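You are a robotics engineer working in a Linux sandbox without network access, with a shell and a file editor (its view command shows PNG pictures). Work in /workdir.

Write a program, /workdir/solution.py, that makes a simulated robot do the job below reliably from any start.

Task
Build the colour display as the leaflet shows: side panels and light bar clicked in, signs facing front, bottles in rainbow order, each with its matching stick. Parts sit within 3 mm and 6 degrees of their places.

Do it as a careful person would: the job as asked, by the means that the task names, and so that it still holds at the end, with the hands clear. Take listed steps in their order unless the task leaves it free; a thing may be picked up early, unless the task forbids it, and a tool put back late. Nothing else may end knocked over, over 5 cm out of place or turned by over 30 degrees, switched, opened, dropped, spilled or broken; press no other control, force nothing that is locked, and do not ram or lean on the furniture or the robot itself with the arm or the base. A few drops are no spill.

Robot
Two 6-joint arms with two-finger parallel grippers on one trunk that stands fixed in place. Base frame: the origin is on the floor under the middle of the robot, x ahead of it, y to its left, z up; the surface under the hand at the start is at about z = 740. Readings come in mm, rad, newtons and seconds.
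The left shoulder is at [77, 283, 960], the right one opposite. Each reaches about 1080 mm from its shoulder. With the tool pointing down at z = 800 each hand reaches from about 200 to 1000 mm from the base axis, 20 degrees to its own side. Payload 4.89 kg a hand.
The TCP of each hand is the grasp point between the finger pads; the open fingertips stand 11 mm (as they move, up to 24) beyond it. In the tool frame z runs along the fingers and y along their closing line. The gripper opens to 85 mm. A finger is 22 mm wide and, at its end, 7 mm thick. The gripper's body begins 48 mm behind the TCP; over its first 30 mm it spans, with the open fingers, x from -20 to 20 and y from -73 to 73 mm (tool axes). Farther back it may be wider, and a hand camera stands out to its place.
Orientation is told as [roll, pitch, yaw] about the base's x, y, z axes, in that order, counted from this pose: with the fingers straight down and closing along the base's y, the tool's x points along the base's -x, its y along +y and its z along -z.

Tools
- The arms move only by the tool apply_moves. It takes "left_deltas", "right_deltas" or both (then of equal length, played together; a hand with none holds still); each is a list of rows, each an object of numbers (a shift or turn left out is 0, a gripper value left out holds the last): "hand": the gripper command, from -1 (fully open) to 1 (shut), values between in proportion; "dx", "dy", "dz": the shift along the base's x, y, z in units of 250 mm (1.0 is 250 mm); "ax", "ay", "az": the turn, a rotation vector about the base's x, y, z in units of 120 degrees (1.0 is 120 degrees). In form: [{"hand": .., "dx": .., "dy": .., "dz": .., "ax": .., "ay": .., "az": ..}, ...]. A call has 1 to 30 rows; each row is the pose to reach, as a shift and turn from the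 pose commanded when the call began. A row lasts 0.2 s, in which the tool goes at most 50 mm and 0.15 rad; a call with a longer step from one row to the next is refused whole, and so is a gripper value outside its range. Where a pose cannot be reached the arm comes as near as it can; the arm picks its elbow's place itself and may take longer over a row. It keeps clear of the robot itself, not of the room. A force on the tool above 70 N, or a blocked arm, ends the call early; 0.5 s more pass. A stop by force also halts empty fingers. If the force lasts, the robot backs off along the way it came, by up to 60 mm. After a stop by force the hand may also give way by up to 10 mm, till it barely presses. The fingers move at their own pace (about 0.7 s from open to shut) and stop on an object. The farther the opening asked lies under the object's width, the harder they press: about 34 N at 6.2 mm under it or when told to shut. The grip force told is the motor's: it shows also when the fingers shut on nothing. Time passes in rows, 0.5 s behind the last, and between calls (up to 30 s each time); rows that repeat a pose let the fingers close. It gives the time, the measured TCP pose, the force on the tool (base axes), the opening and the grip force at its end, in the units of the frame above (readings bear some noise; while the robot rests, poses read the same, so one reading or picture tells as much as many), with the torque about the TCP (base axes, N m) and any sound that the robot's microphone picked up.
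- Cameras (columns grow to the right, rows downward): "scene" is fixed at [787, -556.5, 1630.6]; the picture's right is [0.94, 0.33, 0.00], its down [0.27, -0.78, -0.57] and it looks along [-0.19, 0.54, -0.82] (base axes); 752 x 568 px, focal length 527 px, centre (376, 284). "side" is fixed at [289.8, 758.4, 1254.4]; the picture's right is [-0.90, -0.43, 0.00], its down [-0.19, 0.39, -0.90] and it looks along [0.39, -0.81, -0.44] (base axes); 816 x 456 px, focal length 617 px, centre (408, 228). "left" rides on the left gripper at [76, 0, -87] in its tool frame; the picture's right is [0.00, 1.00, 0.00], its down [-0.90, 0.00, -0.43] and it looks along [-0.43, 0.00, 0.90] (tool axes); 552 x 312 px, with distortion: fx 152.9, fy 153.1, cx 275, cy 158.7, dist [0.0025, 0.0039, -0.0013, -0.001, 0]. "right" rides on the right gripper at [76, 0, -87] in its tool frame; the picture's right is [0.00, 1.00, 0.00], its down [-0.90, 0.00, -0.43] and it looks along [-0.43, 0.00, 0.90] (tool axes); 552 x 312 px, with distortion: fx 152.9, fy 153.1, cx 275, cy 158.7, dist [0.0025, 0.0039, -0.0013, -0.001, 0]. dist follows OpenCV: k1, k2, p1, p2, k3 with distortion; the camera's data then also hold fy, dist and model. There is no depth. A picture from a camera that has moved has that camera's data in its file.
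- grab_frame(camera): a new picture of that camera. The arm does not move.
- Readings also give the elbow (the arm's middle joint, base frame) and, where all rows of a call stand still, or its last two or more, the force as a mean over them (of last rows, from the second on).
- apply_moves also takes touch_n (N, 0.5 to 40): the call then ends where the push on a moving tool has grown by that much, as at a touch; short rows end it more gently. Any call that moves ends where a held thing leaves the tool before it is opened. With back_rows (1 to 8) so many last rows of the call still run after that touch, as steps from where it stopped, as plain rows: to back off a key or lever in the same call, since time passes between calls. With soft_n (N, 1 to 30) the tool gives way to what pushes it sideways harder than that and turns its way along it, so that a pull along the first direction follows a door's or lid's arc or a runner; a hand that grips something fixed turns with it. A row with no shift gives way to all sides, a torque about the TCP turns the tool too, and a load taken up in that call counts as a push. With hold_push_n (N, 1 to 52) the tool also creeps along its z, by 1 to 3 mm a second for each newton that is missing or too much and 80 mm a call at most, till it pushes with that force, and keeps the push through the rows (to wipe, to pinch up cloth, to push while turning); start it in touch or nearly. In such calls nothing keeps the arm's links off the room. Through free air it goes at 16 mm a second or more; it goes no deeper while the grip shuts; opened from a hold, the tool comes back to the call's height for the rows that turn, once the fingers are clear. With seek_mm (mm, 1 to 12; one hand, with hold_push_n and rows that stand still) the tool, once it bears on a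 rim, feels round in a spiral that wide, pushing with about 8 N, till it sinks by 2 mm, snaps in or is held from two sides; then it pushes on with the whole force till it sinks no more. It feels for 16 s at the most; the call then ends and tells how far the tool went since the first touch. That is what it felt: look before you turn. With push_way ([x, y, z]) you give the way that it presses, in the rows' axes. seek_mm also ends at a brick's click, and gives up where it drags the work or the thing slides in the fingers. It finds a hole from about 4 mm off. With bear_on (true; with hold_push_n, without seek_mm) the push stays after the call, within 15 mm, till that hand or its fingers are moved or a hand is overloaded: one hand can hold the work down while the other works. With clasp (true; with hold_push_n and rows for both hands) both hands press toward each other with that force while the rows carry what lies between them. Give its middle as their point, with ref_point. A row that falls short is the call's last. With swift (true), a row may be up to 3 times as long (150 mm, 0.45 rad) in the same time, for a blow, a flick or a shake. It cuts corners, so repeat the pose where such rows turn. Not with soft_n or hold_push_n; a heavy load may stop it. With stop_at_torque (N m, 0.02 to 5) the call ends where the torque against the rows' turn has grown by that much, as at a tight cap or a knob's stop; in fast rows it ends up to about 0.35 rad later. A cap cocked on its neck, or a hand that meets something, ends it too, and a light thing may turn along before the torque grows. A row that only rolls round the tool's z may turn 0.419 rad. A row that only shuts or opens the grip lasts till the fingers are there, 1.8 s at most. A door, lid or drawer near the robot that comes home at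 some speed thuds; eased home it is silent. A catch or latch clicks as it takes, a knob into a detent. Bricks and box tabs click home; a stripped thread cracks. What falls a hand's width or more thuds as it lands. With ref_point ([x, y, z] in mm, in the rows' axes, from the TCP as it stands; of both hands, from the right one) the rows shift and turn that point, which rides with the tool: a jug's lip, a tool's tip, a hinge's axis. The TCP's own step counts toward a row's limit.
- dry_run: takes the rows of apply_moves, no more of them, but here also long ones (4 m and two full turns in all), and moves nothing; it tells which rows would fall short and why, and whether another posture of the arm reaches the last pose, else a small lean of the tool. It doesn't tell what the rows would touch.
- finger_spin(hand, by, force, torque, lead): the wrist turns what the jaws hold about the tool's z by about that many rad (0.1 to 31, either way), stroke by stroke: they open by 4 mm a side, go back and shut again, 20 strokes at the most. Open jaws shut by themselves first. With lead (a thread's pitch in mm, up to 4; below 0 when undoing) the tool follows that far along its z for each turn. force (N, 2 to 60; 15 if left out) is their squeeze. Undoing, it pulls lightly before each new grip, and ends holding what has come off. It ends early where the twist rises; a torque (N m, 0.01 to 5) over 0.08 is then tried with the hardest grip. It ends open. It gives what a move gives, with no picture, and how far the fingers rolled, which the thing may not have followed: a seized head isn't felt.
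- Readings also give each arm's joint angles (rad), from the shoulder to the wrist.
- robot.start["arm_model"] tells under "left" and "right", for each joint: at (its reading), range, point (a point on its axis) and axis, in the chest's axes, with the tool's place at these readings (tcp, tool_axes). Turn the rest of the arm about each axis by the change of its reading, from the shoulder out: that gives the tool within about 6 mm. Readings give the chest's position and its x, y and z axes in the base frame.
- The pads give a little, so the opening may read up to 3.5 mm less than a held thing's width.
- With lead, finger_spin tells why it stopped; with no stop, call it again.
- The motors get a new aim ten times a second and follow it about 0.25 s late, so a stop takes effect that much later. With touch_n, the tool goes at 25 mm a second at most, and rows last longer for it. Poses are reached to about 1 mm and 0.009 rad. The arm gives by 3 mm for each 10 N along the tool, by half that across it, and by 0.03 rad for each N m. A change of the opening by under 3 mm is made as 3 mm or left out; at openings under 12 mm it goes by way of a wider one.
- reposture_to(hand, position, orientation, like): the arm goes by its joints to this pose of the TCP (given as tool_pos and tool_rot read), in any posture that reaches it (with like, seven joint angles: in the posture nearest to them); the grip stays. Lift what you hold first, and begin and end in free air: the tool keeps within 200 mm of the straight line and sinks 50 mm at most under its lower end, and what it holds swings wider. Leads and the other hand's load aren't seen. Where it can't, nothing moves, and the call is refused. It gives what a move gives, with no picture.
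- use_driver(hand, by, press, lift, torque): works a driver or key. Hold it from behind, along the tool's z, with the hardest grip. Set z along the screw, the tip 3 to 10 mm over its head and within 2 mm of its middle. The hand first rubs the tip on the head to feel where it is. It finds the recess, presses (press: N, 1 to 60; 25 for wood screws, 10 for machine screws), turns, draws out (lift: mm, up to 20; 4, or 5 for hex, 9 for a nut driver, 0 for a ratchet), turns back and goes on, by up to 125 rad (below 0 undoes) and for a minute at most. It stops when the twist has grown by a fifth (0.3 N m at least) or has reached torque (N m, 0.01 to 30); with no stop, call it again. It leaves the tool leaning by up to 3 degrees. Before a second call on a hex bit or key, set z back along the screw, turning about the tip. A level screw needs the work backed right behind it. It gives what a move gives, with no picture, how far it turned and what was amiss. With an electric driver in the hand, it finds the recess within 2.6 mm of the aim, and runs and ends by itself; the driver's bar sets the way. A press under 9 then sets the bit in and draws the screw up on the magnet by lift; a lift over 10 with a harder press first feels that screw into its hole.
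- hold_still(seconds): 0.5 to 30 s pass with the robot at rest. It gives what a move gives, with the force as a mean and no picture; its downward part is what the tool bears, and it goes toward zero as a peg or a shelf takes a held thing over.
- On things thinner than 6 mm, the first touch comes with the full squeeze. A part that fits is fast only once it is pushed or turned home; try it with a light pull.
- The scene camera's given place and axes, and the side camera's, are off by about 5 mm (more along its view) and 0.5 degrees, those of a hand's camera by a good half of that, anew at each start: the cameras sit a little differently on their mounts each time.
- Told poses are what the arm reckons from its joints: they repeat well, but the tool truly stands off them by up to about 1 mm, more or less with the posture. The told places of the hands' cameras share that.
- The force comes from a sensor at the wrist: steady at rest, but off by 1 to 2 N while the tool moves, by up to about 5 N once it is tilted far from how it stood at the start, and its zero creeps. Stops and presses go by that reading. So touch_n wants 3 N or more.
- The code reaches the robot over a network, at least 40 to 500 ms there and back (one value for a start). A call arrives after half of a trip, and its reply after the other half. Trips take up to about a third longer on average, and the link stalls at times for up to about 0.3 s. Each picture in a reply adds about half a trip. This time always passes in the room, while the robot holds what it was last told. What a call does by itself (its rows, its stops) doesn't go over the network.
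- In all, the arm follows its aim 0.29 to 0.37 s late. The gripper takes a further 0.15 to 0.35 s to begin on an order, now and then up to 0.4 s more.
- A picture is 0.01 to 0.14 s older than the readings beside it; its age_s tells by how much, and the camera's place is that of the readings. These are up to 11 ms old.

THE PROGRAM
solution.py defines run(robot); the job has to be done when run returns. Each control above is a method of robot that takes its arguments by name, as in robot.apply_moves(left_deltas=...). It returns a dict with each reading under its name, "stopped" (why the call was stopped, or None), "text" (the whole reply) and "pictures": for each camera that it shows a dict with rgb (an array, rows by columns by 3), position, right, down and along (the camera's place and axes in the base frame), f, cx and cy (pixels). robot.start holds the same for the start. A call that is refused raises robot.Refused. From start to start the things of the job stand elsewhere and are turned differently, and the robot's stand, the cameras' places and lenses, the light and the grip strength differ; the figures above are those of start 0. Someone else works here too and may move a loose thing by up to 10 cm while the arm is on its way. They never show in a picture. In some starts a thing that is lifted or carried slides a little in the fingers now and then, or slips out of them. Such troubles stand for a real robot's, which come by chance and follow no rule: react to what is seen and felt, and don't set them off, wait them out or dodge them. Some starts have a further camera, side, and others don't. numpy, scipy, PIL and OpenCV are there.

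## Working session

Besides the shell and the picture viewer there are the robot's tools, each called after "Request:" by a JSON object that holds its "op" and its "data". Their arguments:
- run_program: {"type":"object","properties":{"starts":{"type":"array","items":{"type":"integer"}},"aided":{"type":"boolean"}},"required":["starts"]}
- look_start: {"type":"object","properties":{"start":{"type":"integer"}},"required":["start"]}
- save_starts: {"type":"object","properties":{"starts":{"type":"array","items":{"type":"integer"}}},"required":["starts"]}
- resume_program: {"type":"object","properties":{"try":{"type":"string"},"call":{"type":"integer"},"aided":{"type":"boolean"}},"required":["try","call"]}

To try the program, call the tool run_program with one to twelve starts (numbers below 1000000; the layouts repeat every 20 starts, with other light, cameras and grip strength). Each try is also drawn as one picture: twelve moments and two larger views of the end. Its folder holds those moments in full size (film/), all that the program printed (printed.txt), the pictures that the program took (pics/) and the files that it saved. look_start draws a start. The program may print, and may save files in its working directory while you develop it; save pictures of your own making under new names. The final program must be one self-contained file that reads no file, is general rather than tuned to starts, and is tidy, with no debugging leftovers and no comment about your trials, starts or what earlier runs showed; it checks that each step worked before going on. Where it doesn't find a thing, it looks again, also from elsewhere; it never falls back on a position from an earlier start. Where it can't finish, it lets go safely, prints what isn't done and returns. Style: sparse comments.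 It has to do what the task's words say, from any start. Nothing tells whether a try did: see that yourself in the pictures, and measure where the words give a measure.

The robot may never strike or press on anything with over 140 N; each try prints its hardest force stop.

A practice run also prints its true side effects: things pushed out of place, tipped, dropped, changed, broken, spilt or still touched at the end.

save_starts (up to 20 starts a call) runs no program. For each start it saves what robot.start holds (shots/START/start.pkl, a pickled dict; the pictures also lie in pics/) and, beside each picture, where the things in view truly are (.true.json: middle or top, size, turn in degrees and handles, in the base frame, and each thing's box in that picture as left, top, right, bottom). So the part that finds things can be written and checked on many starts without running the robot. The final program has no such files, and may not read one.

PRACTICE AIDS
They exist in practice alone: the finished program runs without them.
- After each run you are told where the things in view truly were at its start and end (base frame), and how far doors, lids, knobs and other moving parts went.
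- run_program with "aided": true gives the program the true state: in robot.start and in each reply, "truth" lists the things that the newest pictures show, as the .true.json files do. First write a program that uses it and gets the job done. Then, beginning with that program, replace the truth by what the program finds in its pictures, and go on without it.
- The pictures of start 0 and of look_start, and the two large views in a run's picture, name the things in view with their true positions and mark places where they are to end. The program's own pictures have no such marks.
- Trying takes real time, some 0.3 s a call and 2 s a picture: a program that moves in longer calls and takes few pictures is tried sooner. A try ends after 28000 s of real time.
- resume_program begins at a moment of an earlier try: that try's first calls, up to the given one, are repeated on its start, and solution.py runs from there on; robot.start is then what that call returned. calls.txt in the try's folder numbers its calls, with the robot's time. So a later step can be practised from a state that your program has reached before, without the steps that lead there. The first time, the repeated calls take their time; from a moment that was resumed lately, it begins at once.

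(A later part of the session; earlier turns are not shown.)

```bash
cd /workdir; sed -n 1,380p src/e_job.py
```

```text
# ---------------------------------------------------------------- the job

# the leaflet leans behind the kit
BACKDROP = Shape([Solid(None, np.r_[grid((200, 340), across(480), 0), grid(340, across(480), 260)])])
BOARD = Shape([box(None, (-113, 172), (-387, 387), (-9, -1))])
FIELD = np.arange(-220, 225, 4), np.arange(-480, 480, 4)
OVER_BOARD = [(-30, -150, 175, -10), (90, 80, 175, 10), (-30, 200, 155, -10), (90, 270, 175, 0), (-30, 350, 155, -10)]
BEFORE_BOARD = [(-110, 330, 130, 10), (-130, 190, 110, 0), (-110, 60, 130, 10)]
FALLEN = [pose(yaw=yaw) @ pose(**side) for yaw in range(0, 360, 12)
          for side in ({}, {"roll": 90}, {"pitch": 90}, {"pitch": -90}, {"pitch": 180})]


class Job:
    def __init__(self, robot):
        self.robot = robot
        self.hands = [Hand(robot, "left"), Hand(robot, "right")]
        self.base = Part("base", BASE, None, (0, 0, 0), 0)
        self.parts = leaflet(self.base)
        self.board, self.holders, self.first_sight = [], [], None
        self.done = set()

    # ---- getting about

    def other(self, hand):
        return self.hands[hand is self.hands[0]]

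    def things(self, without=None):
        parts = [p for p in [self.base] + self.parts if p is not without and p.pose is not None]
        return [(p.shape, p.pose) for p in parts] + self.holders

    def ground(self, without, margin, extra=()):
        return Ground(self.things(without) + list(extra), self.base.pose[2, 3], margin)

    def travel(self, hand, goal, exact=True):
        """Goes to the goal by a low way that is clear of the known things. An inexact goal may be raised."""
        ground = self.ground(hand.part, 10, [(BACKDROP, self.base.pose)])
        body = np.r_[hand.shape.skin[::7], gripper(2 * round(hand.opening / 2)).skin[::7]]
        if hand.part:
            body = np.r_[hand.shape.skin[::7], apply(inv(hand.grip), hand.part.shape.skin[::3])]

        def lift(T):
            return max(0, ground.lift(apply(T, body)) + 20)

        if not exact:
            goal = moved(goal, UP * lift(goal))
        front, ways = -self.base.pose[:3, 0], []
        for first, last in product((0, 45, 90, 135) if hand.part else (0, 90), repeat=2):
            a, b = moved(hand.aim, first * front), moved(goal, last * front)
            way = [hand.aim] + line(hand.aim, a, 12) + line(a, b, 12) + line(b, goal, 12)
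            at = np.array([T[:3, 3] for T in way])
            run = np.r_[0, norm(np.diff(at[:, :2], axis=0), axis=1).cumsum()]
            needed = at[:, 2] + [lift(T) for T in way]
            heights = (needed - 2 * np.maximum(abs(run - run[:, None]) - 12, 0)).max(1)
            cost = len(way) * (heights.mean() - at[:, 2].min() + 40) + 10 * heights.max()
            ways.append((cost, [moved(T, UP * (z - T[2, 3])) for T, z in zip(way, heights)]))
        way = min(ways, key=lambda w: w[0])[1]
        path = line(hand.aim, way[0], 40) + [way[0]]
        for T, after in zip(way, way[1:] + way[-1:]):
            shift, turn = gap(path[-1], after)
            if norm(shift) > 40 or norm(turn) > 0.12 or T is way[-1]:
                path += line(path[-1], T, 45)
        hand.follow(path + [way[-1]] + line(way[-1], goal, 30) + [goal], exact)

    def park(self, hand):
        spot = self.base.pose @ pose((-130, 480 * hand.outward, 220)) @ DOWN
        if norm(gap(spot, hand.pose)[0]) > 50:
            self.travel(hand, spot, exact=False)

    def back_off(self, hand, by=60):
        hand.shift(UP * by)
        hand.settle()

    def by_nearness(self, *poses):
        return sorted(self.hands, key=lambda h: max(norm(T[:2, 3] - h.shoulder) for T in poses) + 120 * h.dazzled)

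    # ---- looking

    def view(self, hand, reply=None):
        reply = reply or self.robot.grab_frame(camera=hand.side)
        return View(reply["pictures"][hand.side], hand, [(h.shape, h.pose) for h in self.hands])

    def look(self, hand, at, pitch=-10, yaw=0):
        """A picture with the shut fingers at this place in the base's frame."""
        hand.opening = 0
        self.travel(hand, self.base.pose @ pose(at, pitch=pitch, yaw=yaw) @ DOWN, exact=False)
        return self.view(hand)

    def look_round(self, hand, part, offsets):
        points = apply(inv(self.base.pose) @ part.pose, part.shape.skin)
        top = np.r_[points[:, :2].mean(0), points[:, 2].max()]
        return [self.look(hand, top + (x, y * hand.outward, z)) for x, y, z in offsets]

    def survey(self, hand, spots=OVER_BOARD):
        self.park(self.other(hand))
        return [self.look(hand, (x, y * hand.outward, z), pitch) for x, y, z, pitch in spots]

    def find_base(self):
        views = [self.view(hand, self.robot.start) for hand in self.hands]
        places = grid(np.arange(300, 1000, 10), np.arange(-500, 500, 10), 765)
        for x in (500, 700, None):
            found = Evidence(BASE, views, []).search(
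                places, [pose(yaw=yaw) for yaw in range(-90, 90, 10)], (5, 5, 0, 0, 0, 3))
            fits = [refine(BASE, found[0][0] @ pose(yaw=yaw), [view], [], (8, 8, 8, 0, 0, 3))
                    for view in views for yaw in (0, 180)]
            T, share = max(fits, key=lambda f: f[1])
            if share > 0.6:
                self.base.pose = T
                return
            for hand in self.hands if x else ():
                hand.follow(line(hand.aim, pose((x, 200 * hand.outward, 1080)) @ DOWN, 40), exact=False)
                views.append(self.view(hand))
        raise Failed("the base isn't to be seen")

    def calibrate(self, hand):
        self.park(self.other(hand))
        side = hand.outward
        views = [self.look(hand, (0, 100 * side, 215), 15)]
        self.base.pose = refine(BASE, self.base.pose, views, [], (8, 8, 8, 0, 0, 3), reaches=(7, 4, 2))[0]
        for rise in (0, 25):
            spots = [(0, 50 * side, 22, 0), (10, -20 * side, -25, 0), (0, 60, 0, 90), (0, -60, 0, -90)]
            views += [self.look(hand, (x, y, 100 + rise), pitch, yaw) for x, y, pitch, yaw in spots]
            self.base.pose, share = calibrate(hand, views, self.base.pose)
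            hand.dazzled = np.mean([view.dazzled for view in views]) > 0.5
            if share > (0.35 if hand.dazzled else 0.7):
                return views
        raise Failed("the %s camera doesn't show the base clearly" % hand.side)

    def measure(self, part, T, views):
        """The pose near T that fits the pictures best, and the share of its edges that they show."""
        others = self.things(part)
        if tilt(T) > 12 or abs(T[2, 3] - self.base.pose[2, 3] - part.stand) > 3.5:
            T, share = refine(part.shape, T, views, others, (3, 3, 3, 8, 8, 4 * part.play[2]), T @ pose(part.pivot))
            axis = max(np.r_[T[:3, :3].T, -T[:3, :3].T], key=lambda a: a[2])
            pivot = pose(apply(T, part.pivot))
            flat = moved(pivot, turn=np.cross(axis, UP)) @ inv(pivot) @ T
            return favour_first([refine(part.shape, flat, views, others, (2, 2, 2, 0.5, 0.5, 3), pivot), (T, share)],
                                0.05)
        upright = pose((*T[:2, 3], self.base.pose[2, 3] + part.stand), yaw=heading(T))
        starts = [upright @ pose((0, 0, 0), *lean) for lean in part.leans]
        return favour_first([refine(part.shape, T, views, others, (2, 2, 0.3, *part.play)) for T in starts])

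    def evidence(self, part, shape, views):
        before = None if part.home is None else Evidence(shape, *self.first_sight)
        return Evidence(shape, views, [thing for thing in self.things(part) if thing[0].marks], before)

    def standing(self, part, views):
        """Fits and ratings of the part as it stands somewhere on the board."""
        level = part.stand + part.shape.marks[0][2][:, 2].mean()
        evidence = self.evidence(part, part.shape, views)
        guesses = evidence.search(
            apply(self.base.pose, grid(*FIELD, level)), [self.base.pose @ pose(yaw=yaw) for yaw in part.turns],
            (3, 3, 0, 0, 0, 3 * (len(part.turns) > 1)))
        guesses = [T @ pose(yaw=yaw) for T, rating in guesses[:2] if rating > 0.2 for yaw in {0, 180} & {*part.turns}]
        return [(*self.measure(part, T, views), evidence.rate(T[None])[0]) for T in guesses]

    def lying(self, part, views):
        """Fits and ratings of the part in any pose in which it rests on something."""
        ground, places = self.ground(part, 5), apply(self.base.pose, grid(*FIELD, np.arange(-7, 200, 5)))
        places = places[ground.depths(places) > -max(40, 10 + np.median(part.size))]
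        for shape in (part.shape, *part.other_looks):
            evidence = self.evidence(part, shape, views)
            fits = [self.close_in(part, T, views)
                    for T, rating in evidence.search(places, FALLEN, (3, 3, 3, 10, 10, 10)) if rating > 0.25]
            if shape is part.shape:
                fits += [self.measure(part, part.seat @ pose(at), views)
                         for at in ((0, 0, 0), *grid((0, 4, 8), 0, part.depth))]
            for T, share in fits:
                floating = ramp(ground.fall(apply(T, shape.skin)), 12, 14)
                yield T, share, evidence.rate(T[None])[0] - 0.05 - 0.4 * floating

    def close_in(self, part, T, views):
        """Measures from a rough guess, which may be the wrong way round or slid along the part."""
        fits = [self.measure(part, self.measure(part, T, views)[0], views) for T in part.flips(T)]
        T, share = favour_first(fits, 0)
        if share > 0.25 and part.size[1] > 100:
            T = favour_first([self.measure(part, T @ pose((0, y, 0)), views) for y in range(-42, 43, 7)], 0)[0]
        return favour_first([self.measure(part, T, views) for T in part.flips(T)], 0) if share > 0.15 else (T, share)

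    def buried(self, part, T):
        """The share of the part that this pose puts inside other things or under the table."""
        points = apply(T, part.shape.skin[::5])
        inside = points[:, 2] < self.base.pose[2, 3] - 12
        for shape, S in self.things(part) + self.board:
            for solid in shape.solids:
                inside |= (apply(inv(S), points) @ solid.planes[:, :3].T + solid.planes[:, 3]).max(1) < -1.5
        return inside.mean()

    def spot(self, part, views, fallen, least=0):
        """Seeks the part all over the board; tells whether it was found."""
        found = [*self.standing(part, views), *(self.lying(part, views) if fallen else ())]
        found = [f for f in found if f[2] > 0.1 and self.buried(part, f[0]) < 0.42]
        T, share, rating = max(found, key=lambda f: f[1] + f[2], default=(None, 0, 0))
        part.found = share + rating > least
        if part.found:
            part.pose = part.right_way_round(T, views)
        return part.found

    def take_stock(self):
        self.find_base()
        views, surveys = [], []
        for hand in self.hands:
            views += self.calibrate(hand)
            surveys += self.survey(hand)
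        self.board = [(BOARD, self.base.pose)]
        for part in sorted(self.parts, key=lambda p: -len(p.shape.skin)):
            if self.spot(part, views + surveys, False) and part.holder:
                self.holders.append((part.holder, part.pose))
        panels = [p for p in self.parts[:2] if p.found]
        for panel, T in zip(panels, sorted((p.pose for p in panels), key=lambda T: T[1, 3])):
            panel.pose = T
        for part in self.parts:
            part.home = part.pose
        self.first_sight = surveys, [thing for thing in self.things() if thing[0].marks]

    def seek(self, part):
        """Finds a part that isn't where it was: first round there, then everywhere."""
        views = []
        if part.pose is not None:
            hand = self.by_nearness(part.pose)[0]
            self.park(self.other(hand))
            x, y, _ = apply(inv(self.base.pose) @ part.pose, part.middle)
            views += [self.look(hand, (x + dx, y + dy, 130)) for dx, dy in ((-30, 90), (90, 0), (20, -90))]
            self.follow_board(views, self.base)
            if self.spot(part, views, True, 1):
                return
        views += [view for hand in self.hands for view in self.survey(hand, OVER_BOARD + BEFORE_BOARD)]
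        if not self.spot(part, views, True, 0.8):
            raise Failed("it isn't to be seen")

    def follow_board(self, views, on):
        """The base slides easily and takes along what is on it."""
        others = self.things(self.base)
        T, share = refine(BASE, self.base.pose, views, others, (2, 2, 0.4, 0, 0, 0.3))
        if share < 0.6:
            T, share = favour_first([(T, share), refine(BASE, self.base.pose, views, others, (8, 8, 0.4, 0, 0, 3),
                                                        reaches=(12, 8, 5, 3, 2, 1.5))])
        if share > 0.4:
            slide = T @ inv(self.base.pose)
            for part in self.done | {self.base}:
                part.pose = slide @ part.pose
        if on is not self.base:
            T, share = refine(on.shape, on.pose, views, self.things(on), (1, 1, 0.4, 0, 0, 0.2))
            if share > 0.4:
                on.pose = T

    def inspect_grip(self, hand):
        """Has the other hand look at how the held part sits in the fingers."""
        part, eye = hand.part, self.other(hand)
        views = [self.view(hand)]
        x, y, z = apply(inv(self.base.pose) @ part.pose, part.middle)
        eye.opening = 0
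        for dx, dy, roll, pitch in ((-20, 165, -25, 0), (-130, 130, -20, -20)):
            at = (x + dx, y + dy * eye.outward, z + 50)
            self.travel(eye, self.base.pose @ pose(at, roll * eye.outward, pitch) @ DOWN, exact=False)
            views.append(self.view(eye))
        self.park(eye)
        self.follow_board(views, part.on)
        self.fit_grip(hand, views, (2, 0.2, 3, 0.4, 4, 0.2), (0, -6, 6), 0.35)

    def fit_grip(self, hand, views, spread, turns, least):
        """Fits how the held part sits in the fingers; it may have slid down or turned between them."""
        part, pads = hand.part, hand.pose @ pose((0, 0, 12))
        guesses = [(pads @ pose(pitch=turn) @ inv(pads) @ part.pose, spread) for turn in turns]
        guesses += [(moved(part.pose, -slide * UP), np.maximum(spread, (0, 0, 2, 0, 0, 0))) for slide in (4, 8, 12, 16)]
        T, share = favour_first([refine(part.shape, T, views, self.things(part), spread, pads, (3, 2, 1.5, 1.5))
                                 for T, spread in guesses])
        if share > least:
            part.pose, hand.grip = T, inv(T) @ hand.pose

    # ---- taking

    def plan(self, part):
        """A hand, a turn of the part's frame and a grip that serve both where it stands and at its seat."""
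        ground = self.ground(part, 0)
        opened, roomy = (gripper(2 * round(part.width / 2) + more).skin for more in (8, 14))
        for hand in self.by_nearness(part.pose, part.seat) if tilt(part.pose) < 40 else ():
            self.park(self.other(hand))
            options = []
            for turn, grip in product(part.alike, part.grips):
                take, put = part.pose @ pose(yaw=turn) @ grip, part.seat @ grip
                twists = [heading(T @ DOWN) + 20 * hand.outward for T in (take, put)]
                cost = (50 * max(0, ground.lift(apply(take, roomy))) + 3 * tilt(grip @ DOWN)
                        + max(map(abs, twists)) + 2 * abs(turn) * (turn < 180))
                if ground.lift(apply(take, opened)) < 8 and (part.missed(take) < 2 or tilt(part.pose) < 8):
                    options.append((cost, turn, grip, take, put))
            for _, turn, grip, take, put in sorted(options, key=lambda o: o[0])[:3]:
                if hand.reaches(moved(take, 45 * UP), take, blend(take, moved(put, 90 * UP), 0.5),
                                moved(put, (part.depth + 25) * UP), put):
                    return hand, turn, grip
        return None

    def take(self, part):
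        """Looks at the part from close by and grips it, unless it turns out to be in its seat."""
        plan = self.plan(part)
        if not plan:
            return self.take_fallen(part)
        hand, turn, grip = plan
        part.pose = part.pose @ pose(yaw=turn)
        aside = -90 if abs(grip[1, 1]) > 0.5 else 0
        views = self.look_round(hand, part, [(-10, aside, 60)])
        hand.opening = part.width + 14
        self.travel(hand, part.pose @ moved(grip, 60 * UP), exact=False)
        views.append(self.view(hand))
        self.follow_board(views, self.base)
        T, share = self.measure(part, part.pose, views)
        if share < (0.2 if hand.dazzled else 0.7 if isinstance(part, Shelf) else 0.42):
            raise Failed("it isn't where it was")
        part.pose = T
        if part.in_seat() and not part.clicks:
            return None
        if tilt(T) < 3:
            square = pose(apply(T, (0, 0, grip[2, 3] - 12)), yaw=heading(T)) @ pose((0, 0, 12 - grip[2, 3]))
            grip = inv(T) @ square @ grip
        part.misses.append(T @ grip)
        above = T @ moved(grip, 40 * UP)
        hand.follow(line(hand.aim, above, 20) + [above])
        if hand.shift(-40 * T[:3, 2], 5, touch_n=8):
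            raise Failed("the fingers met something")
        hand.close_on(part, grip, part.width)
        if isinstance(part, Shelf) and self.measure(part, T, [self.view(hand)])[1] < 0.6 * share:
            hand.let_go()
            raise Failed("it was moved")
        hand.shift(20 * UP, 6)
        return hand

    def take_fallen(self, part):
        """Picks up a part that lies, and passes it to the other hand's proper grip."""
        giver = self.by_nearness(part.pose)[0]
        taker = self.other(giver)
        self.park(taker)
        views = self.look_round(giver, part, [(70, 0, 70), (10, 60, 70), (-70, 30, 45), (-40, -60, 60)])
        T, share = self.close_in(part, part.pose, views)
        if share < 0.3:
            raise Failed("it isn't where it was")
        part.pose = part.right_way_round(T, views)
        for _, tool, width, askew, T, meeting, grip in self.ways_to_pass(giver, part)[:30]:
            path = [moved(tool, 60 * UP), tool]
            if grip is None and giver.reaches(*path):
                self.pinch(giver, part, T, tool, width, askew)
                giver.source = self.roomy_place(giver)
                part.shunts += 1
                raise Failed("it had to be laid where there is more room")
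            if (grip is not None and giver.reaches(*path, meeting @ inv(T) @ tool)
                    and taker.reaches(meeting @ grip @ pose((0, 0, -250)))):
                self.pinch(giver, part, T, tool, width, askew)
                return self.pass_over(giver, meeting, grip)
        part.shunts += 1
        self.drag(giver, part)
        raise Failed("it had to be drawn to where there is more room")

    def approach(self, hand, part, tool):
        """Feels along the tool to a little beyond this pose; gives the length of that way and whether it touched."""
        ground, back = self.ground(part, 5), 35
        while back < 140 and ground.lift(apply(tool @ pose((0, 0, -back)), gripper(hand.opening).skin)) > -10:
            back += 10
        part.misses.append(tool)
        self.travel(hand, tool @ pose((0, 0, -back)))
        return back, hand.shift((back + 4) * tool[:3, 2], 2.2, touch_n=4)

    def pinch(self, hand, part, T, tool, width, askew):
        """Grips the part just over what it lies on, lifts it and draws it out from under the shelf."""
        hand.opening = 2 * round(width / 2) + 8
        back, touched = self.approach(hand, part, tool)
        if touched:
            hand.shift(-tool[:3, 2] * (0.4 + fingertip(width) - fingertip(width + 8)))
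        hand.close_on(part, inv(T) @ hand.pose, width, 1.5 if askew else None)
        hand.shift((35 - back) * tool[:3, 2] + 25 * UP, 6)
        for _ in range(4):
            if self.ground(part, 5).lift(apply(part.pose, part.shape.skin)) > 45:
                hand.shift(-15 * self.base.pose[:3, 0], 3, touch_n=3)
        hand.settle()

    def ways_to_drag(self, part):
        """Shifts that take the part past everything to where the fingers have room, each after its cost."""
        near, wide = self.surroundings(part, (0, 5))
        inner = np.maximum(part.size / 2 - 5, 0)
        core = apply(part.pose, np.clip(part.shape.skin[::3], part.middle - inner, part.middle + inner))
        core = core[near.depths(core) <= max(0, np.median(near.depths(core)))]
```

```bash
cd /workdir; sed -n 381,729p src/e_job.py; cat src/z_dev.py
```

```text
        pinches = [(apply(tool, gripper(2 * round(np.ptp(points[:, 1]) / 2) + 8).skin[::7]), lever)
                   for tool, points, lever, _ in list(part.pinches())[::3]]
        along, ways = unit(part.pose[:3, part.size.argmax()] * (1, 1, 0)), []
        for yaw, length in product(range(0, 360, 30), (25, 45, 70, 100)):
            way = apply(pose(yaw=yaw), length * along)
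            bump = max(near.lift(core + share * way) for share in np.linspace(0, 1, 12))
            tight = min((8 * max(0, wide.lift(body + way)) + 0.3 * lever for body, lever in pinches), default=0)
            outside = abs(apply(inv(self.base.pose), core + way)[:, :2] - (5, 0)) > (170, 420)
            ways.append((40 * max(0, bump) + tight + 200 * outside.mean() + 0.2 * length
                         + 100 * part.missed(moved(part.pose, 25 * unit(way))), way))
        return sorted(ways, key=lambda w: w[0])

    def drag(self, hand, part):
        """Sets the shut fingertips on a part that can't be pinched and draws it into the open."""
        ground, own = self.surroundings(part, (0,))[0], Ground([(part.shape, part.pose)], 0, 0)
        skin, body = apply(part.pose, part.shape.skin), gripper(0).skin[::5]
        top, ways, options = skin[own.depths(skin) < 0.5], self.ways_to_drag(part)[:5], []
        for at, yaw, pitch in product(top[::1 + len(top) // 60], (0, 90 * hand.outward), (0, -20, -40)):
            tool = pose(at, pitch=pitch) @ pose(yaw=-yaw) @ DOWN @ pose((0, 0, -fingertip(0)))
            tool = moved(tool, UP * own.lift(apply(tool, body)))
            options += [(cost + norm(at - top.mean(0)) - pitch / 2 + 30 * part.missed(tool), tool, way)
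                        for cost, way in ways
                        if max(ground.lift(apply(tool, body) + share * way) for share in np.linspace(0, 1, 8)) < 0]
        for _, tool, way in sorted(options, key=lambda o: o[0])[:10]:
            if hand.reaches(moved(tool, 60 * UP), tool, moved(tool, way)):
                part.misses.append(moved(part.pose, 25 * unit(way)))
                hand.opening = 0
                self.approach(hand, part, tool)
                hand.shift(way, 3, hold_push_n=4, push_way=[0, 0, -1])
                return hand.settle()
        raise Failed("it lies where the fingers can't get at it")

    def surroundings(self, part, margins):
        level = self.base.pose[2, 3]
        return [Ground(self.things(part) + self.board, level - 10, margin, level + 68) for margin in margins]

    def roomy_place(self, hand):
        """The tool's pose for laying the held part on a free piece of the board."""
        part = hand.part
        grounds = [self.ground(part, margin) for margin in (2.5, 10, 17.5)]
        body = np.r_[apply(inv(hand.grip), part.shape.skin[::5]), hand.shape.skin[::20]]
        lay = hand.source @ inv(hand.grip)
        x, y = lay[:2, part.size.argmax()]
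        along_board = np.degrees(np.arctan(x / (y + 1e-9)))
        drop = self.base.pose[2, 3] - apply(hand.source, body)[:, 2].min()
        middle = apply(lay, part.middle)
        tools = [pose((*spot[:2], middle[2] + drop), yaw=yaw) @ pose(-middle) @ hand.source for yaw in (0, along_board)
                 for spot in apply(self.base.pose, grid(np.arange(-100, 131, 5), np.arange(-300, 301, 20), 0))]
        tools.sort(key=lambda T: 0.03 * norm(gap(hand.source, T)[0])
                   + np.clip([g.lift(apply(T, body)) for g in grounds], 0, 5) @ (20, 5, 3))
        return next((T for T in tools[:60:6] if hand.reaches(moved(T, 60 * UP), T)), hand.source)

    def ways_to_pinch(self, part):
        """Pinches for which there is room, best first: cost, the tool's pose, the width, how askew it is."""
        grounds, ways = self.surroundings(part, (0, 2.5, 5)), []
        for (pinch, points, lever, askew), yaw, aside in product(part.pinches(), (0, 180), (0, -2.5, 2.5)):
            tool, width = pinch @ pose((0, aside, 0), yaw=yaw), np.ptp(points[:, 1])
            body = apply(tool, gripper(2 * round(width / 2) + 8).skin[::3])
            lift = max(0, grounds[0].lift(body))
            held = apply(inv(moved(pinch, UP * lift)) @ pinch, points)
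            held = held[(abs(held[:, 0]) < 11) & (held[:, 2] < fingertip(width + 4))]
            touching = min((side * held[:, 1] > width / 2 - 1).sum() for side in (-1, 1))
            if touching > 2:
                tight = np.clip([g.lift(body) - lift for g in grounds[1:]], 0, 8) @ (10, 5)
                tool = moved(tool, UP * lift)
                cost = (tilt(tool @ DOWN) + 70 * abs(tool[2, 1]) + 0.2 * abs(heading(tool @ DOWN)) + 4 * lift + tight
                        + 600 / touching + 4 * abs(aside) + 0.5 * lever + 100 * part.missed(tool))
                ways.append((cost, tool, width, askew))
        return sorted(ways, key=lambda w: w[0])

    def ways_to_pass(self, giver, part):
        """The pinches, each with the part's frame now and at the meeting and the next grip (None: lay it aside)."""
        ground, ways = self.ground(part, 10), []
        for cost, tool, width, askew in self.ways_to_pinch(part)[:250]:
            if (askew < 0.25) == (part.shunts % 2 == 0):
                ways.append((cost + 250 * (1 + part.shunts), tool, width, askew, part.pose, None, None))
            for turn, grip in product(part.alike[::max(1, len(part.alike) // 8)], part.grips + part.halfway):
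                T = part.pose @ pose(yaw=turn)
                meeting, awkward = self.meeting(giver, part, inv(T) @ tool, grip, ground)
                if askew < 0.25 and awkward < 250:
                    ways.append((cost + awkward + 200 * askew, tool, width, askew, T, meeting, grip))
        return sorted(ways, key=lambda w: w[0])

    def meeting(self, giver, part, held, grip, ground):
        """A pose of the part in which both tools point down and at each other, and how awkward it is."""
        a, b = held[:3, 2], grip[:3, 2]
        sideways = np.array([0, -giver.outward, 0])
        T = np.eye(4)
        T[:3, :3] = Rotation.align_vectors([-UP, sideways], [unit(a + b), unit(a - b)])[0].as_matrix()
        T[:3, 3] = (self.base.pose[0, 3] - 110, 0, self.base.pose[2, 3] + 90) - apply(T, (held + grip)[:3, 3] / 2)
        hands = [apply(T @ g, gripper(20).skin[::20]) for g in (held, grip)]
        T[2, 3] += max(0, ground.lift(np.concatenate(hands + [apply(T, part.shape.skin[::10])])) + 30)
        room = cKDTree(hands[0]).query(hands[1])[0].min()
        twist, lean = (max(abs(angle(T @ g @ DOWN)) for g in (held, grip)) for angle in (heading, tilt))
        return T, (40 * max(0, 13 - room) + 3 * max(0, twist - 120) + 40 * max(0, lean - 56) + 60 * abs(a @ b)
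                   + tilt(grip @ DOWN))

    def take_over(self, giver, taker, grip):
        part = giver.part
        views = [self.view(taker), self.view(giver)]
        pads = giver.pose @ pose((0, 0, 20))
        guesses = [part.pose, Evidence(part.shape, views, []).climb(part.pose, (1.5, 0.3, 1.5, 2, 5, 1), pads)[0]]
        guesses += [moved(part.pose, slide * pads[:3, 0]) for slide in across(39, 12)]
        T = favour_first([refine(part.shape, T, views, [], (2, 1, 2, 4, 6, 2), pads) for T in guesses], 0.08)[0]
        giver.grip = inv(T) @ giver.pose
        before = T @ grip @ pose((0, 0, -45))
        taker.follow(line(taker.aim, before, 20) + line(before, T @ grip, 10))
        taker.close_on(part, grip, part.width_in(grip))

    def pass_over(self, giver, meeting, grip):
        """Passes the part from hand to hand till one has it in a proper grip; gives that hand."""
        part, taker = giver.part, self.other(giver)
        self.travel(giver, meeting @ giver.grip)
        taker.opening = opening = part.width_in(grip) + 24
        self.travel(taker, part.pose @ grip @ pose((0, 0, -70)))
        for tries_left in (2, 1, 0):
            try:
                self.take_over(giver, taker, grip)
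                break
            except Failed:
                taker.shift(-60 * taker.aim[:3, 2])
                taker.open(opening)
                if not tries_left:
                    raise
        taker.source = pose(giver.source[:3, 3], yaw=heading(giver.source @ DOWN)) @ DOWN
        giver.let_go()
        giver.open(giver.width + 6)
        giver.shift(-60 * giver.aim[:3, 2])
        self.park(giver)
        if tilt(grip @ DOWN) > 45:
            ground = self.ground(part, 10)
            meeting, _, grip = min(((*self.meeting(taker, part, taker.grip, g, ground), g) for g in part.grips),
                                   key=lambda way: way[1])
            return self.pass_over(taker, meeting, grip)
        if part.home is not None and taker.reaches(moved(part.home @ grip, 60 * UP)):
            taker.source = part.home @ grip
        self.travel(taker, moved(part.seat @ grip, (part.depth + 30) * UP))
        self.inspect_grip(taker)
        return taker

    # ---- putting

    def height(self, part):
        return gap(part.seat, part.pose)[0][2]

    def aim_foot(self, hand, offset, height):
        """The pose to command for the foot to be at this offset from its seat, given how the tool truly tilts."""
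        part = hand.part
        foot = hand.aim[:3, 3] + hand.pose[:3, :3] @ inv(hand.grip)[:3, 3]
        shift = apply(part.seat, (*offset, 0)) - foot
        return moved(hand.aim, (*shift[:2], height - self.height(part)))

    def hover(self, hand):
        part = hand.part
        return moved(part.seat @ pose(pitch=part.lean_in) @ hand.grip, (part.depth + 20) * UP)

    def lower(self, hand, offset, start):
        """Feels down at this offset from the seat; gives the height over it at which the part stops."""
        hand.play(line(hand.aim, self.aim_foot(hand, offset, start), 10))
        hand.feel(self.height(hand.part) + hand.part.sink)
        return self.height(hand.part)

    def feel_in(self, hand):
        """Dabs the part round its seat, likeliest place first, till it sinks in; False if it doesn't."""
        part = hand.part
        offsets = grid(across(3, 31), across(3, 31), 0)[:, :2]
        covers = np.prod(ramp(0.55, abs(offsets[:, None] - offsets), 0.5), axis=2)
        doubt = 1.9 - 1.0 * abs(hand.grip[:2, 1])
        belief = (1 + norm(offsets / doubt, axis=1) ** 2) ** -2.5
        start = self.height(part)
        for _ in range(9):
            height = self.lower(hand, offsets[(covers @ belief).argmax()], start)
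            if height < part.depth - 3:
                return True
            if height > part.depth + 2:
                break
            missed = apply(inv(part.seat), part.pose[:3, 3])[:2]
            belief *= 1 - 0.9 * covers[norm(offsets - missed, axis=1).argmin()]
            start = height + 4
        return False

    def put(self, hand):
        part = hand.part
        self.travel(hand, self.hover(hand))
        views = [self.view(hand)]
        self.follow_board(views, part.on)
        if isinstance(part, (Stick, Bottle, Shelf)):
            self.fit_grip(hand, views, (0.5, 0.15, 0.3, 1, 0.7, 0.2), (0,), 0.5)
        hand.clicked = False
        for _ in range(4):
            hand.play(line(hand.aim, self.hover(hand), 20))
            if self.feel_in(hand):
                return
            self.back_off(hand, 20)
            self.inspect_grip(hand)
        raise Failed("it doesn't go in")

    def click_in(self, hand):
        part = hand.part
        if part.sink > 0 and not hand.clicked:
            hand.press(24)
            hand.shift(UP * gap(hand.aim, hand.pose)[0], 5)
        hand.let_go()
        part.pose = part.seat
        self.back_off(hand)
        for y in (0, -50, 50) if isinstance(part, Bar) else (0, 0):
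            if not hand.clicked:
                hand.opening = 0
                self.travel(hand, part.seat @ pose((0, y, 2 * part.middle[2] + 40), yaw=heading(hand.grip @ DOWN))
                            @ DOWN)
                hand.feel(25)
                proud = apply(inv(part.seat) @ hand.pose, (0, 0, fingertip(0)))[2] - 2 * part.middle[2]
                if abs(proud) > 5:
                    raise Failed("it isn't in its seat")
                hand.press(50)
                self.back_off(hand)

    def release(self, hand):
        part = hand.part
        if part.clicks:
            return self.click_in(hand)
        if part.sink > 0 and self.height(part) > 2:
            hand.shift(-UP * (self.height(part) + 3), 1.5, touch_n=10)
        hand.let_go()
        part.pose = part.seat
        hand.shift(70 * (-hand.aim[:3, 2] if isinstance(part, Sign) else UP))
        hand.settle()

    def mount(self, part):
        if not part.found:
            self.seek(part)
        part.found = False
        hand = None if part.in_seat() and not part.clicks else self.take(part)
        if not hand:
            return True
        self.put(hand)
        self.release(hand)
        return (self.check(part, [self.view(hand)])
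                or self.check(part, self.look_round(hand, part, [(-40, 60, 70), (-40, -60, 70)])))

    def stand_up(self, part):
        """Sweeps a part that leans in its slot upright, against the slot's wall, without gripping it."""
        hand = self.by_nearness(part.seat)[0]
        self.park(self.other(hand))

        def at(x, rise=0):
            tips = part.seat @ pose((x, 0, height + rise), pitch=pitch)
            return tips @ pose(yaw=-yaw * hand.outward) @ DOWN @ pose((0, 0, -fingertip(narrow)))

        for bias in (0, -1, 1, 0):
            height, pitch, yaw, hand.opening, narrow, strokes = part.sweeps[0]
            self.travel(hand, at(0.5, 32))
            views = [self.view(hand)]
            self.follow_board(views, part.on)
            if self.check(part, views) and part.straight():
                return True
            if abs((inv(part.seat) @ part.pose)[1, 2]) > 0.06:
                height, pitch, yaw, hand.opening, narrow, strokes = part.sweeps[-1]
                self.travel(hand, at(0.5, 32))
            hand.follow([at(0.5, 20)] * 2)
            if not hand.feel(20, 4):
                hand.open(narrow)
                for x in np.add(strokes, bias):
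                    hand.play(line(hand.aim, at(x), 1 if narrow < 10 else 2) + [at(x)], touch_n=4)
                hand.open(narrow + 10)
            self.back_off(hand, 29)
        return False

    def check(self, part, views):
        """Whether the pictures show the part in its seat."""
        others = self.things(part)
        fits = [refine(part.shape, part.seat @ pose((0, 0, 5), *lean) @ pose((0, 0, -5)), views, others,
                       (0.4, 0.4, 0.3, 0.7, 0.7, 0.2), reaches=(2, 1.5)) for lean in part.leans]
        part.pose, share = max(fits, key=lambda f: f[1])
        return part.clicks or (share > 0.25 and part.in_seat())

    def free_hands(self):
        """Sets whatever is held down where it came from and raises the hands."""
        for hand, other in (self.hands, self.hands[::-1]):
            if hand.part:
                with suppress(Failed):
                    self.park(other)
                    self.travel(hand, moved(hand.source, 30 * UP))
                with suppress(Failed):
                    hand.feel(200, 3)
                    hand.let_go()
            if hand.pose[2, 3] < self.base.pose[2, 3] + 200:
                self.back_off(hand)

    def attempt(self, action, part, tries):
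        for _ in range(tries):
            try:
                if action(part):
                    return True
            except (Failed, self.robot.Refused) as trouble:
                print("%s: %s" % (part.name, trouble))
                self.free_hands()
        return False

    def review(self):
        """Looks the display over and strikes off the parts that turn out not to be in their seats."""
        views = []
        for hand in self.hands:
            self.park(self.other(hand))
            views += [self.look(hand, (x, y * hand.outward, z)) for x, y, z in ((-10, 50, 210), (-60, 170, 170))]
        self.follow_board(views, self.parts[3] if self.parts[3] in self.done else self.base)
        self.done = {part for part in self.done if self.check(part, views)}

    def assemble(self):
        for _, step in groupby(self.parts, lambda p: (type(p), p.on)):
            step = [part for part in step if part not in self.done]
            for part in step:
                needs = self.parts[:2] if isinstance(part, Shelf) else [part.on]
                if self.done.issuperset(set(needs) - {self.base}) and self.attempt(self.mount, part, 7):
                    self.done.add(part)
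            if step and isinstance(step[0], Stick):
                for part in self.parts:
                    if part in self.done and part.sweeps and part.on is step[0].on:
                        self.attempt(self.stand_up, part, 2)

    def build(self):
        for hand in self.hands:
            hand.settle()
        self.take_stock()
        for _ in range(3):
            self.assemble()
            for part in self.parts:
                if part in self.done and part.sweeps and not part.straight():
                    self.attempt(self.stand_up, part, 2)
            self.review()
            if not self.amiss():
                break
        for hand in self.hands:
            self.park(hand)

    def amiss(self):
        return [part.name for part in self.parts if not (part in self.done and part.straight())]


def run(robot):
    job = Job(robot)
    try:
        job.build()
    except (Failed, robot.Refused) as trouble:
        print("Stopped:", trouble)
        if job.base.pose is not None:
            job.free_hands()
    missing = job.amiss()
    print("Not done: " + ", ".join(missing) if missing else "The display is built.")


# ---- development overlay
import pickle, time, traceback
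np.set_printoptions(precision=2,suppress=True,linewidth=200)
LOG=open('log.txt','w'); ST=dict(t=0,truth={},job=None,n=0); SH=[]
def log(*a): print('%.0f'%ST['t'],*a,file=LOG,flush=True)
def e6(T): return np.r_[T[:3,3],Rotation.from_matrix(T[:3,:3]).as_euler('xyz',degrees=True)].round(1)
def tname(p): return {'shelf':'upper display shelf'}.get(p.name,p.name.replace(' bottle',' tester bottle').replace(' stick',' tester stick'))
def err(p,T=None):
    t=ST['truth'].get(tname(p)); T=p.pose if T is None else T
    if not t or T is None: return ''
    return 'ERR %s tilt %s/%.1f'%((apply(T,p.middle)-t['centre']).round(1),t['tilt'],tilt(T))
def wrap(cls,name,after=None,before=None):
    f=getattr(cls,name)
    def g(s,*a,**k):
        if before: before(s,*a,**k)
        r=f(s,*a,**k)
        if after: after(r,s,*a,**k)
        return r
    setattr(cls,name,g)
def truth(r):
    held=[tname(h.part) for h in ST['job'].hands if h.part] if ST['job'] else []
    for t in r.get('truth') or []:
        o=ST['truth'].get(t['name'])
        if o and t['name'] not in held and (norm(np.subtract(o['centre'],t['centre']))>2.5 or abs(o['tilt']-t['tilt'])>2): log('  MOVED',t['name'],np.subtract(t['centre'],o['centre']),t['yaw'],t['tilt'])
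        ST['truth'][t['name']]=t
def onread(s,r):
    ST['t']=r['t']; s.F=np.array(r[s.side+'_wrist_force']); truth(r)
    x=[l[:110] for l in r['text'].split('\n') if not l.startswith(('left','right','chest','t:')) and 'as much as was asked' not in l and 'stops so far' not in l]
    if x and r['t']: log('  SAYS',s.side,*x)
wrap(Hand,'read',before=onread)
def rel(p): return e6(inv(ST['job'].base.pose)@p.pose) if p.pose is not None else None
_view=Job.view
def view(s,hand,reply=None):
    reply=reply or s.robot.grab_frame(camera=hand.side); truth(reply)
    p=dict(reply['pictures'][hand.side]); p.update(name=len(SH),cam=hand.side,tp=hand.pose[:3,3],tR=hand.pose[:3,:3],w=hand.width,hands={g.side:(g.pose,g.width) for g in s.hands},truth=list(ST['truth'].values()),t=ST['t'],poses={q.name:q.pose for q in [s.base]+s.parts},mounts={g.side:(g.mount,g.balance) for g in s.hands})
    p['rgb']=cv2.imencode('.jpg',np.ascontiguousarray(np.asarray(p['rgb'],np.uint8)[...,::-1]),[1,96,cv2.IMWRITE_JPEG_SAMPLING_FACTOR,cv2.IMWRITE_JPEG_SAMPLING_FACTOR_444])[1].tobytes()
    SH.append(p); v=_view(s,hand,reply); v.name=p['name']; return v
Job.view=view
_refine=refine
def refine(shape,T,views,*a,**k):
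    r=_refine(shape,T,views,*a,**k); who=[f.name for f in traceback.extract_stack() if f.name[0]!='<' and f.name!='g'][-2]
    if 'spot' not in [f.name for f in traceback.extract_stack()] or r[1]>.5: log('    fit',who,shape.solids[0].colour,[v.name for v in views][:4],e6(inv(T)@r[0]),'%.2f'%r[1])
    return r
wrap(Job,'calibrate',lambda r,s,h:log('CAL',h.side,e6(s.base.pose),e6(h.mount),h.balance,h.dazzled))
wrap(Job,'spot',lambda r,s,p,*a:log('SPOT',p.name,r,rel(p),err(p)))
wrap(Evidence,'search',lambda r,s,*a:log('    search',[(e6(T).round().tolist(),round(float(q),2)) for T,q in r[:3]]))
wrap(Job,'mount',before=lambda s,p:log('MOUNT',p.name,rel(p)))
wrap(Job,'stand_up',before=lambda s,p:log('SWEEP',p.name,err(p)))
wrap(Job,'seek',before=lambda s,p:log('SEEK',p.name))
wrap(Job,'check',lambda r,s,p,v:log('  CHECK',p.name,r,e6(inv(p.seat)@p.pose),err(p)))
wrap(Hand,'close_on',lambda r,s,p,g,*a:log('  GRIP',s.side,p.name,s.width,rel(p),e6(g@DOWN),err(p)))
wrap(Hand,'let_go',before=lambda s,*a:s.part and log('  LETGO',s.part.name,e6(inv(s.part.seat)@s.part.pose),s.F,err(s.part)))
wrap(Hand,'play',lambda r,s,p,**k:r and not s.part and log('  STOP',s.side,s.F,gap(p[-1],s.pose)[0]))
wrap(Hand,'press',lambda r,s,f:log('  PRESS',f,s.F,s.pose[:3,3]))
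wrap(Hand,'reaches',lambda r,s,*p:r or log('  NOREACH',s.side,[e6(T@DOWN).round().tolist() for T in (p[0],p[-1])]))
wrap(Hand,'arrived',lambda r,s,g:r or log('  OFF',s.side,e6(g@DOWN),*gap(g,s.pose),s.F))
wrap(Job,'lower',lambda r,s,h,o,st:log('  DAB',h.part.name,o,e6(inv(h.part.seat)@h.part.pose),h.F,err(h.part)))
wrap(Job,'inspect_grip',lambda r,s,h:log('  INSPECT',h.part.name,e6(h.grip@DOWN),err(h.part)))
wrap(Job,'fit_grip',lambda r,s,h,*a:log('  HELD',h.part.name,e6(h.grip@DOWN),err(h.part)))
wrap(Job,'build',before=lambda s:ST.update(job=s))
_free=Job.free_hands
def free(s): log('TROUBLE',traceback.format_exc().strip().split('\n')[-1][:200],[f.name for f in traceback.extract_tb(__import__('sys').exc_info()[2]) if f.name!='g']); _free(s)
Job.free_hands=free
_att=Job.attempt
def att(s,action,part,tries):
    def safe(p):
        try: return action(p)
        except (Failed,s.robot.Refused): raise
        except Exception: log('BUG',*traceback.format_exc().split('\n')[-5:]); raise Failed('BUG')
    return _att(s,safe,part,tries)
Job.attempt=att
_print=print; SAID=set()
def print(*a,**k):
    if 'file' in k or a[0] not in SAID: SAID.add(a[0]); _print(*a,**k)
_run=run
def run(robot):
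    try: _run(robot)
    except Exception: log('BUG',*traceback.format_exc().split('\n')[-5:]); print('BUG')
    finally: log('END',{k.replace(' tester',''):t['tilt'] for k,t in ST['truth'].items() if t['tilt']>1}); log('CPU',time.process_time()); pickle.dump(SH,open('shots.pkl','wb'))
def _w(w): return [round(w[0]),'w%.0f a%.1f'%w[2:4],e6(w[1]@DOWN).round()]+(['ASIDE'] if w[6] is None else [e6(w[5]@inv(w[4])@w[1]@DOWN).round(),e6(w[5]@w[6]@DOWN).round()])
wrap(Job,'ways_to_pass',lambda r,s,g,p:log('  WAYS',g.side,rel(p),len(r),*(_w(r[0]) if r else [])))
wrap(Job,'roomy_place',lambda r,s,h:log('  WAYS aside',e6(inv(s.base.pose)@r@inv(h.grip))))
wrap(Hand,'shift',lambda r,s,by,*a,**k:'hold_push_n' in k and log('  WAYS drag',by,r,e6(inv(ST['job'].base.pose)@s.pose@DOWN),s.F))
```

```bash
cd /workdir; ls runs | tail -12; ls runs/035_start40; cat dev/l.sh; cat dev/pics.py; bash dev/l.sh 035_start40 300 420 'fit |search' | cut -c1-220 | head -50
```

```text
031_start35
032_start35
033_start35
034_start35
035_start40
035_start41
035_start42
035_start43
035_start44
035_start46
035_start47
035_start49
calls.txt
film
film.png
log.txt
pics
printed.txt
shots.pkl
solution.py
# l.sh RUN T0 T1 [exclude-regex]
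awk -v a=$2 -v b=$3 '$1>=a && $1<=b' /workdir/runs/$1/log.txt | grep -v -E "${4:-zzzz}" | sed -E 's/ +/ /g; s/\[ /[/g; s/ \]/]/g; s/<run_path>.Failed: //; s/.attempt., .safe., .mount., //; s/([0-9])\.([] ])/\1\2/g; s/-0([] ])/0\1/g' | cut -c1-170
from h import *
V=load2(sys.argv[1]); R=[list(map(float,a.split('-'))) for a in sys.argv[2:]]
ims=[]
for k,v in V.items():
    if any(a<v.t<b for a,b in R):
        im=v.rgb[::-1,::-1].copy(); cv2.putText(im,'%d t%d'%(k,v.t),(2,14),0,.5,(255,255,0)); ims.append(im)
save('a',tile(ims,3))
302 DAB shelf [0 0] [0 -0.4 -0.1 0.2 0.1 0] [0.3 -0.5 -1] ERR [0.3 0 0.2] tilt 0/0.2
302 LETGO shelf [0 -0.4 -0.1 0.2 0.1 0] [0.3 -0.5 -1] ERR [0.3 0 0.2] tilt 0/0.2
307 CHECK shelf True [0.1 -0.3 -0.2 -0.1 -0.2 0] ERR [0.4 0.1 0.1] tilt 0/0.2
307 MOUNT header sign [147.8 -278.3 1.3 0 0.3 0.1]
330 GRIP right header sign 3.9 [149.8 -278.3 1.8 0 -1.1 0.1] [0.2 0 115 1.1 0 90] ERR [1.1 0.1 -0.2] tilt 0/1.1
334 SAYS right stopped in row 7 (right hand): the held thing left the tool; the commanded pose is now the measured one
334 TROUBLE it left the fingers ['put', 'travel', 'follow', 'play', 'read']
337 MOUNT header sign [115.4 -172.2 51.3 -0.1 -0.9 0.1]
337 SEEK header sign
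350 SPOT header sign False [115.3 -171.8 51.8 -0.1 -0.9 0.1] ERR [68.9 72.4 91.3] tilt 106/0.9
```

```bash
cd /workdir; grep -n "header" runs/035_start47/log.txt | cut -c1-220 | head -40; cat dev/h.py; cat dev/slips.py; cat dev/rs.sh
```

```text
11:87 SPOT header sign True [ 148.3 -277.3    1.4   -0.     0.    -0.1] ERR [ 0.1 -0.  -1.2] tilt 0/0.1
242:341 MOUNT header sign [ 149.1 -278.2    1.1   -0.     0.     0. ]
247:360   GRIP right header sign 3.8 [ 148.6 -277.6    2.    -0.     0.2    0.1] [ -0.   -0.  115.   -0.2  -0.   90. ] ERR [ 0.7 -0.5 -0.2] tilt 0/0.2
250:364 MOUNT header sign [ 104.5 -142.    62.3   -0.3    0.     0. ]
251:364 SEEK header sign
255:376 SPOT header sign False [ 104.4 -141.7   62.8   -0.3    0.     0.1] ERR [-0.2 28.5 80.1] tilt 47/0.3
258:445 SPOT header sign False [ 104.4 -141.7   62.8   -0.3    0.     0.1] ERR [-0.2 28.5 80.1] tilt 47/0.3
260:477 MOUNT header sign [ 104.4 -141.7   62.8   -0.3    0.     0.1]
261:477 SEEK header sign
265:486 SPOT header sign False [ 104.5 -141.7   63.    -0.3    0.     0.1] ERR [-0.2 28.5 80.1] tilt 47/0.3
268:554 SPOT header sign False [ 104.5 -141.7   63.    -0.3    0.     0.1] ERR [-0.2 28.5 80.1] tilt 47/0.3
270:586 MOUNT header sign [ 104.5 -141.7   63.    -0.3    0.     0.1]
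271:586 SEEK header sign
275:596 SPOT header sign False [ 104.4 -141.6   62.9   -0.3    0.     0.2] ERR [-0.2 28.5 80.1] tilt 47/0.3
278:664 SPOT header sign False [ 104.4 -141.6   62.9   -0.3    0.     0.2] ERR [-0.2 28.5 80.1] tilt 47/0.3
280:696 MOUNT header sign [ 104.4 -141.6   62.9   -0.3    0.     0.2]
281:696 SEEK header sign
285:705 SPOT header sign False [ 104.5 -141.8   62.9   -0.3    0.     0.1] ERR [-0.2 28.5 80.1] tilt 47/0.3
288:774 SPOT header sign False [ 104.5 -141.8   62.9   -0.3    0.     0.1] ERR [-0.2 28.5 80.1] tilt 47/0.3
290:806 MOUNT header sign [ 104.5 -141.8   62.9   -0.3    0.     0.1]
291:806 SEEK header sign
295:816 SPOT header sign False [ 104.7 -141.6   62.7   -0.3    0.     0.1] ERR [-0.2 28.5 80.1] tilt 47/0.3
298:885 SPOT header sign False [ 104.7 -141.6   62.7   -0.3    0.     0.1] ERR [-0.2 28.5 80.1] tilt 47/0.3
300:917 MOUNT header sign [ 104.7 -141.6   62.7   -0.3    0.     0.1]
301:917 SEEK header sign
305:926 SPOT header sign False [ 104.6 -141.4   62.9   -0.3    0.     0.1] ERR [-0.2 28.5 80.1] tilt 47/0.3
308:995 SPOT header sign False [ 104.6 -141.4   62.9   -0.3    0.     0.1] ERR [-0.2 28.5 80.1] tilt 47/0.3
747:1609   MOVED header sign [ 8. 18. -1.] -111.0 50
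798:1632   MOVED header sign [ 43.   4. -31.] -88.0 90
902:1703 MOUNT header sign [ 105.2 -142.1   62.9   -0.3    0.     0.3]
903:1703 SEEK header sign
907:1714 SPOT header sign False [ 105.2 -141.6   62.7   -0.3    0.     0.3] ERR [-50.2   5.5 111.1] tilt 90/0.3
910:1783 SPOT header sign False [ 105.2 -141.6   62.7   -0.3    0.     0.3] ERR [-50.2   5.5 111.1] tilt 90/0.3
912:1815 MOUNT header sign [ 105.2 -141.6   62.7   -0.3    0.     0.3]
913:1815 SEEK header sign
917:1824 SPOT header sign False [ 104.9 -141.5   62.6   -0.3    0.     0.2] ERR [-50.2   5.5 111.1] tilt 90/0.3
920:1893 SPOT header sign False [ 104.9 -141.5   62.6   -0.3    0.     0.2] ERR [-50.2   5.5 111.1] tilt 90/0.3
922:1926 MOUNT header sign [ 104.9 -141.5   62.6   -0.3    0.     0.2]
923:1926 SEEK header sign
927:1935 SPOT header sign False [ 105.  -141.5   62.4   -0.3    0.     0.2] ERR [-50.2   5.5 111.1] tilt 90/0.3
import glob,pickle,time,sys
exec(''.join(open(f).read() for f in sorted(glob.glob('/workdir/src/[a-y]_*.py'))))
from vis import save,tile,up
np.set_printoptions(precision=2,suppress=True,linewidth=170)
class FH:
    def __init__(s): s.mount=np.eye(4); s.balance=np.ones(3)
def load(run):
    H={'left':FH(),'right':FH()}; V={}
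    for p in pickle.load(open(f'/workdir/runs/{run}/shots.pkl','rb')):
        if p['cam'] not in H: continue
        if isinstance(p['rgb'],bytes): p['rgb']=cv2.imdecode(np.frombuffer(p['rgb'],np.uint8),1)[...,::-1]
        T=np.eye(4); T[:3,:3]=p['tR']; T[:3,3]=p['tp']
        g=[(gripper(round(w)),P) for P,w in p['hands'].values()] if 'hands' in p else [(gripper(round(p['w'])),T)]
        v=View(p,H[p['cam']],g); v.tool=T; v.truth={t['name']:t for t in p.get('truth') or []}; v.name=p['name']; V[p['name']]=v
    return H,V
def e6(T): return np.r_[T[:3,3],Rotation.from_matrix(T[:3,:3]).as_euler('xyz',degrees=True)]
def draw(v,shape,T,others=(),s=3,crop=True,pad=15,reach=1.5):
    im=up(v.rgb.clip(0,255).astype(np.uint8),s); S=list(outline(v,shape,T,others))
    e=find_edges(v,S,inv(v.pose)@T,reach); uv=v.project(apply(T,e[:,:3]))
    for a,b,w in zip(uv,e[:,3:5],e[:,7]):
        a=tuple(((a+.5)*s-.5).round().astype(int)); b=tuple(((b+.5)*s-.5).round().astype(int))
        if w>.3: cv2.line(im,a,b,(255,255,0),1)
        cv2.circle(im,a,1 if s>3 else 0,(0,255,0) if w>.3 else (255,0,0),-1)
    if crop:
        q=v.project(apply(T,shape.skin)); lo=(q.min(0)-pad).clip(0).astype(int)*s; hi=(q.max(0)+pad).astype(int)*s; im=im[lo[1]:hi[1],lo[0]:hi[0]]
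    return im[::-1,::-1].copy()
RUNS9=(('009_start13',(647,0)),('009_start2',(697,50)),('009_start9',(697,-150)),('009_start18',(647,-100)))
def cal9(run,b):
    H,V=load(run)
    for s in H: T,sh=calibrate(H[s],[V[s[0]+'c%d'%i] for i in range(5)],pose([*b,749]))
    return H,V,T
BOT=dict(red=(10,210),yellow=(10,265),blue=(10,320),purple=(-55,185),pink=(-55,235),orange=(-55,290),green=(-55,345))
STK=dict(yellow=(-68,-195),pink=(-68,-241),green=(-68,-287),red=(-68,-333),blue=(-18,-218),orange=(-18,-264),purple=(-18,-310))
def load2(run):
    S=pickle.load(open(f'/workdir/runs/{run}/shots.pkl','rb')); H,V=load(run)
    for k,(m,b) in S[-1]['mounts'].items(): H[k].mount,H[k].balance=m,b
    for p in S: V[p['name']].poses=p['poses']; V[p['name']].t=p['t']; V[p['name']].cam=p['cam']
    return V
_b=Part('base',BASE,None,(0,0,0),0); PARTS={p.name:p for p in [_b]+leaflet(_b)}
def things(v,without=None): return [(PARTS[n].shape,T) for n,T in v.poses.items() if n!=without and T is not None]
class J(Job):
    def __init__(s,V,i):
        s.base=PARTS['base']; s.parts=[p for p in PARTS.values() if p is not s.base]; s.holders=[]; s.board=[(BOARD,V[22].poses['base'])]
        for n,T in V[i].poses.items(): PARTS[n].pose=T
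        for p in s.parts:
            if p.holder and V[22].poses[p.name] is not None: s.holders.append((p.holder,V[22].poses[p.name]))
import glob,re,sys
for d in sorted(glob.glob('/workdir/runs/*')):
    try: L=open(d+'/log.txt').read().split('\n')
    except: continue
    if d.split('/')[-1][:3]<sys.argv[1]: continue
    ev=[]; g=None; n=0
    for l in L:
        w=l.split()
        if len(w)<2: continue
        if w[1]=='GRIP': g=(int(w[0]),' '.join(l.split('[')[0].split()[3:-1])); n+=1
        if g and ('left the tool' in l or ('TROUBLE' in l and 'left the fingers' in l and (not ev or ev[-1][2]!=g[0]))): ev.append(('OUT',g[1],g[0],int(w[0])-g[0]))
        if g and w[1]=='INSPECT' and not any(e[2]==g[0] for e in ev): ev.append(('ins',g[1],g[0],re.sub(r' +',' ',re.findall(r'\[[^]]*\]',l)[0])))
    print(d.split('/')[-1],n,'DROPS' if any(' DROP ' in l for l in L) else '',*[f'\n     {e[0]} {e[1]} {e[3]}' for e in ev[:6] if e[0]=='OUT' or not any(' DROP ' in l for l in L)])
# rs.sh RUN "part name" "CHANCE args" SEED [python list of part names]
cd /workdir; cat dev/z_drop.py > /tmp/b.py; cat >> /tmp/b.py <<F
CHANCE=dict($3); SEED=$4
def body(s,P):
    for n in ${5:-['$2']}:
        if s.attempt(s.mount,P[n],30): s.done.add(P[n])
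        log('RESULT',n,P[n] in s.done)
F
python3 dev/res.py $1 $(grep -m1 "MOUNT $2" runs/$1/log.txt | cut -d' ' -f1) /tmp/b.py
```

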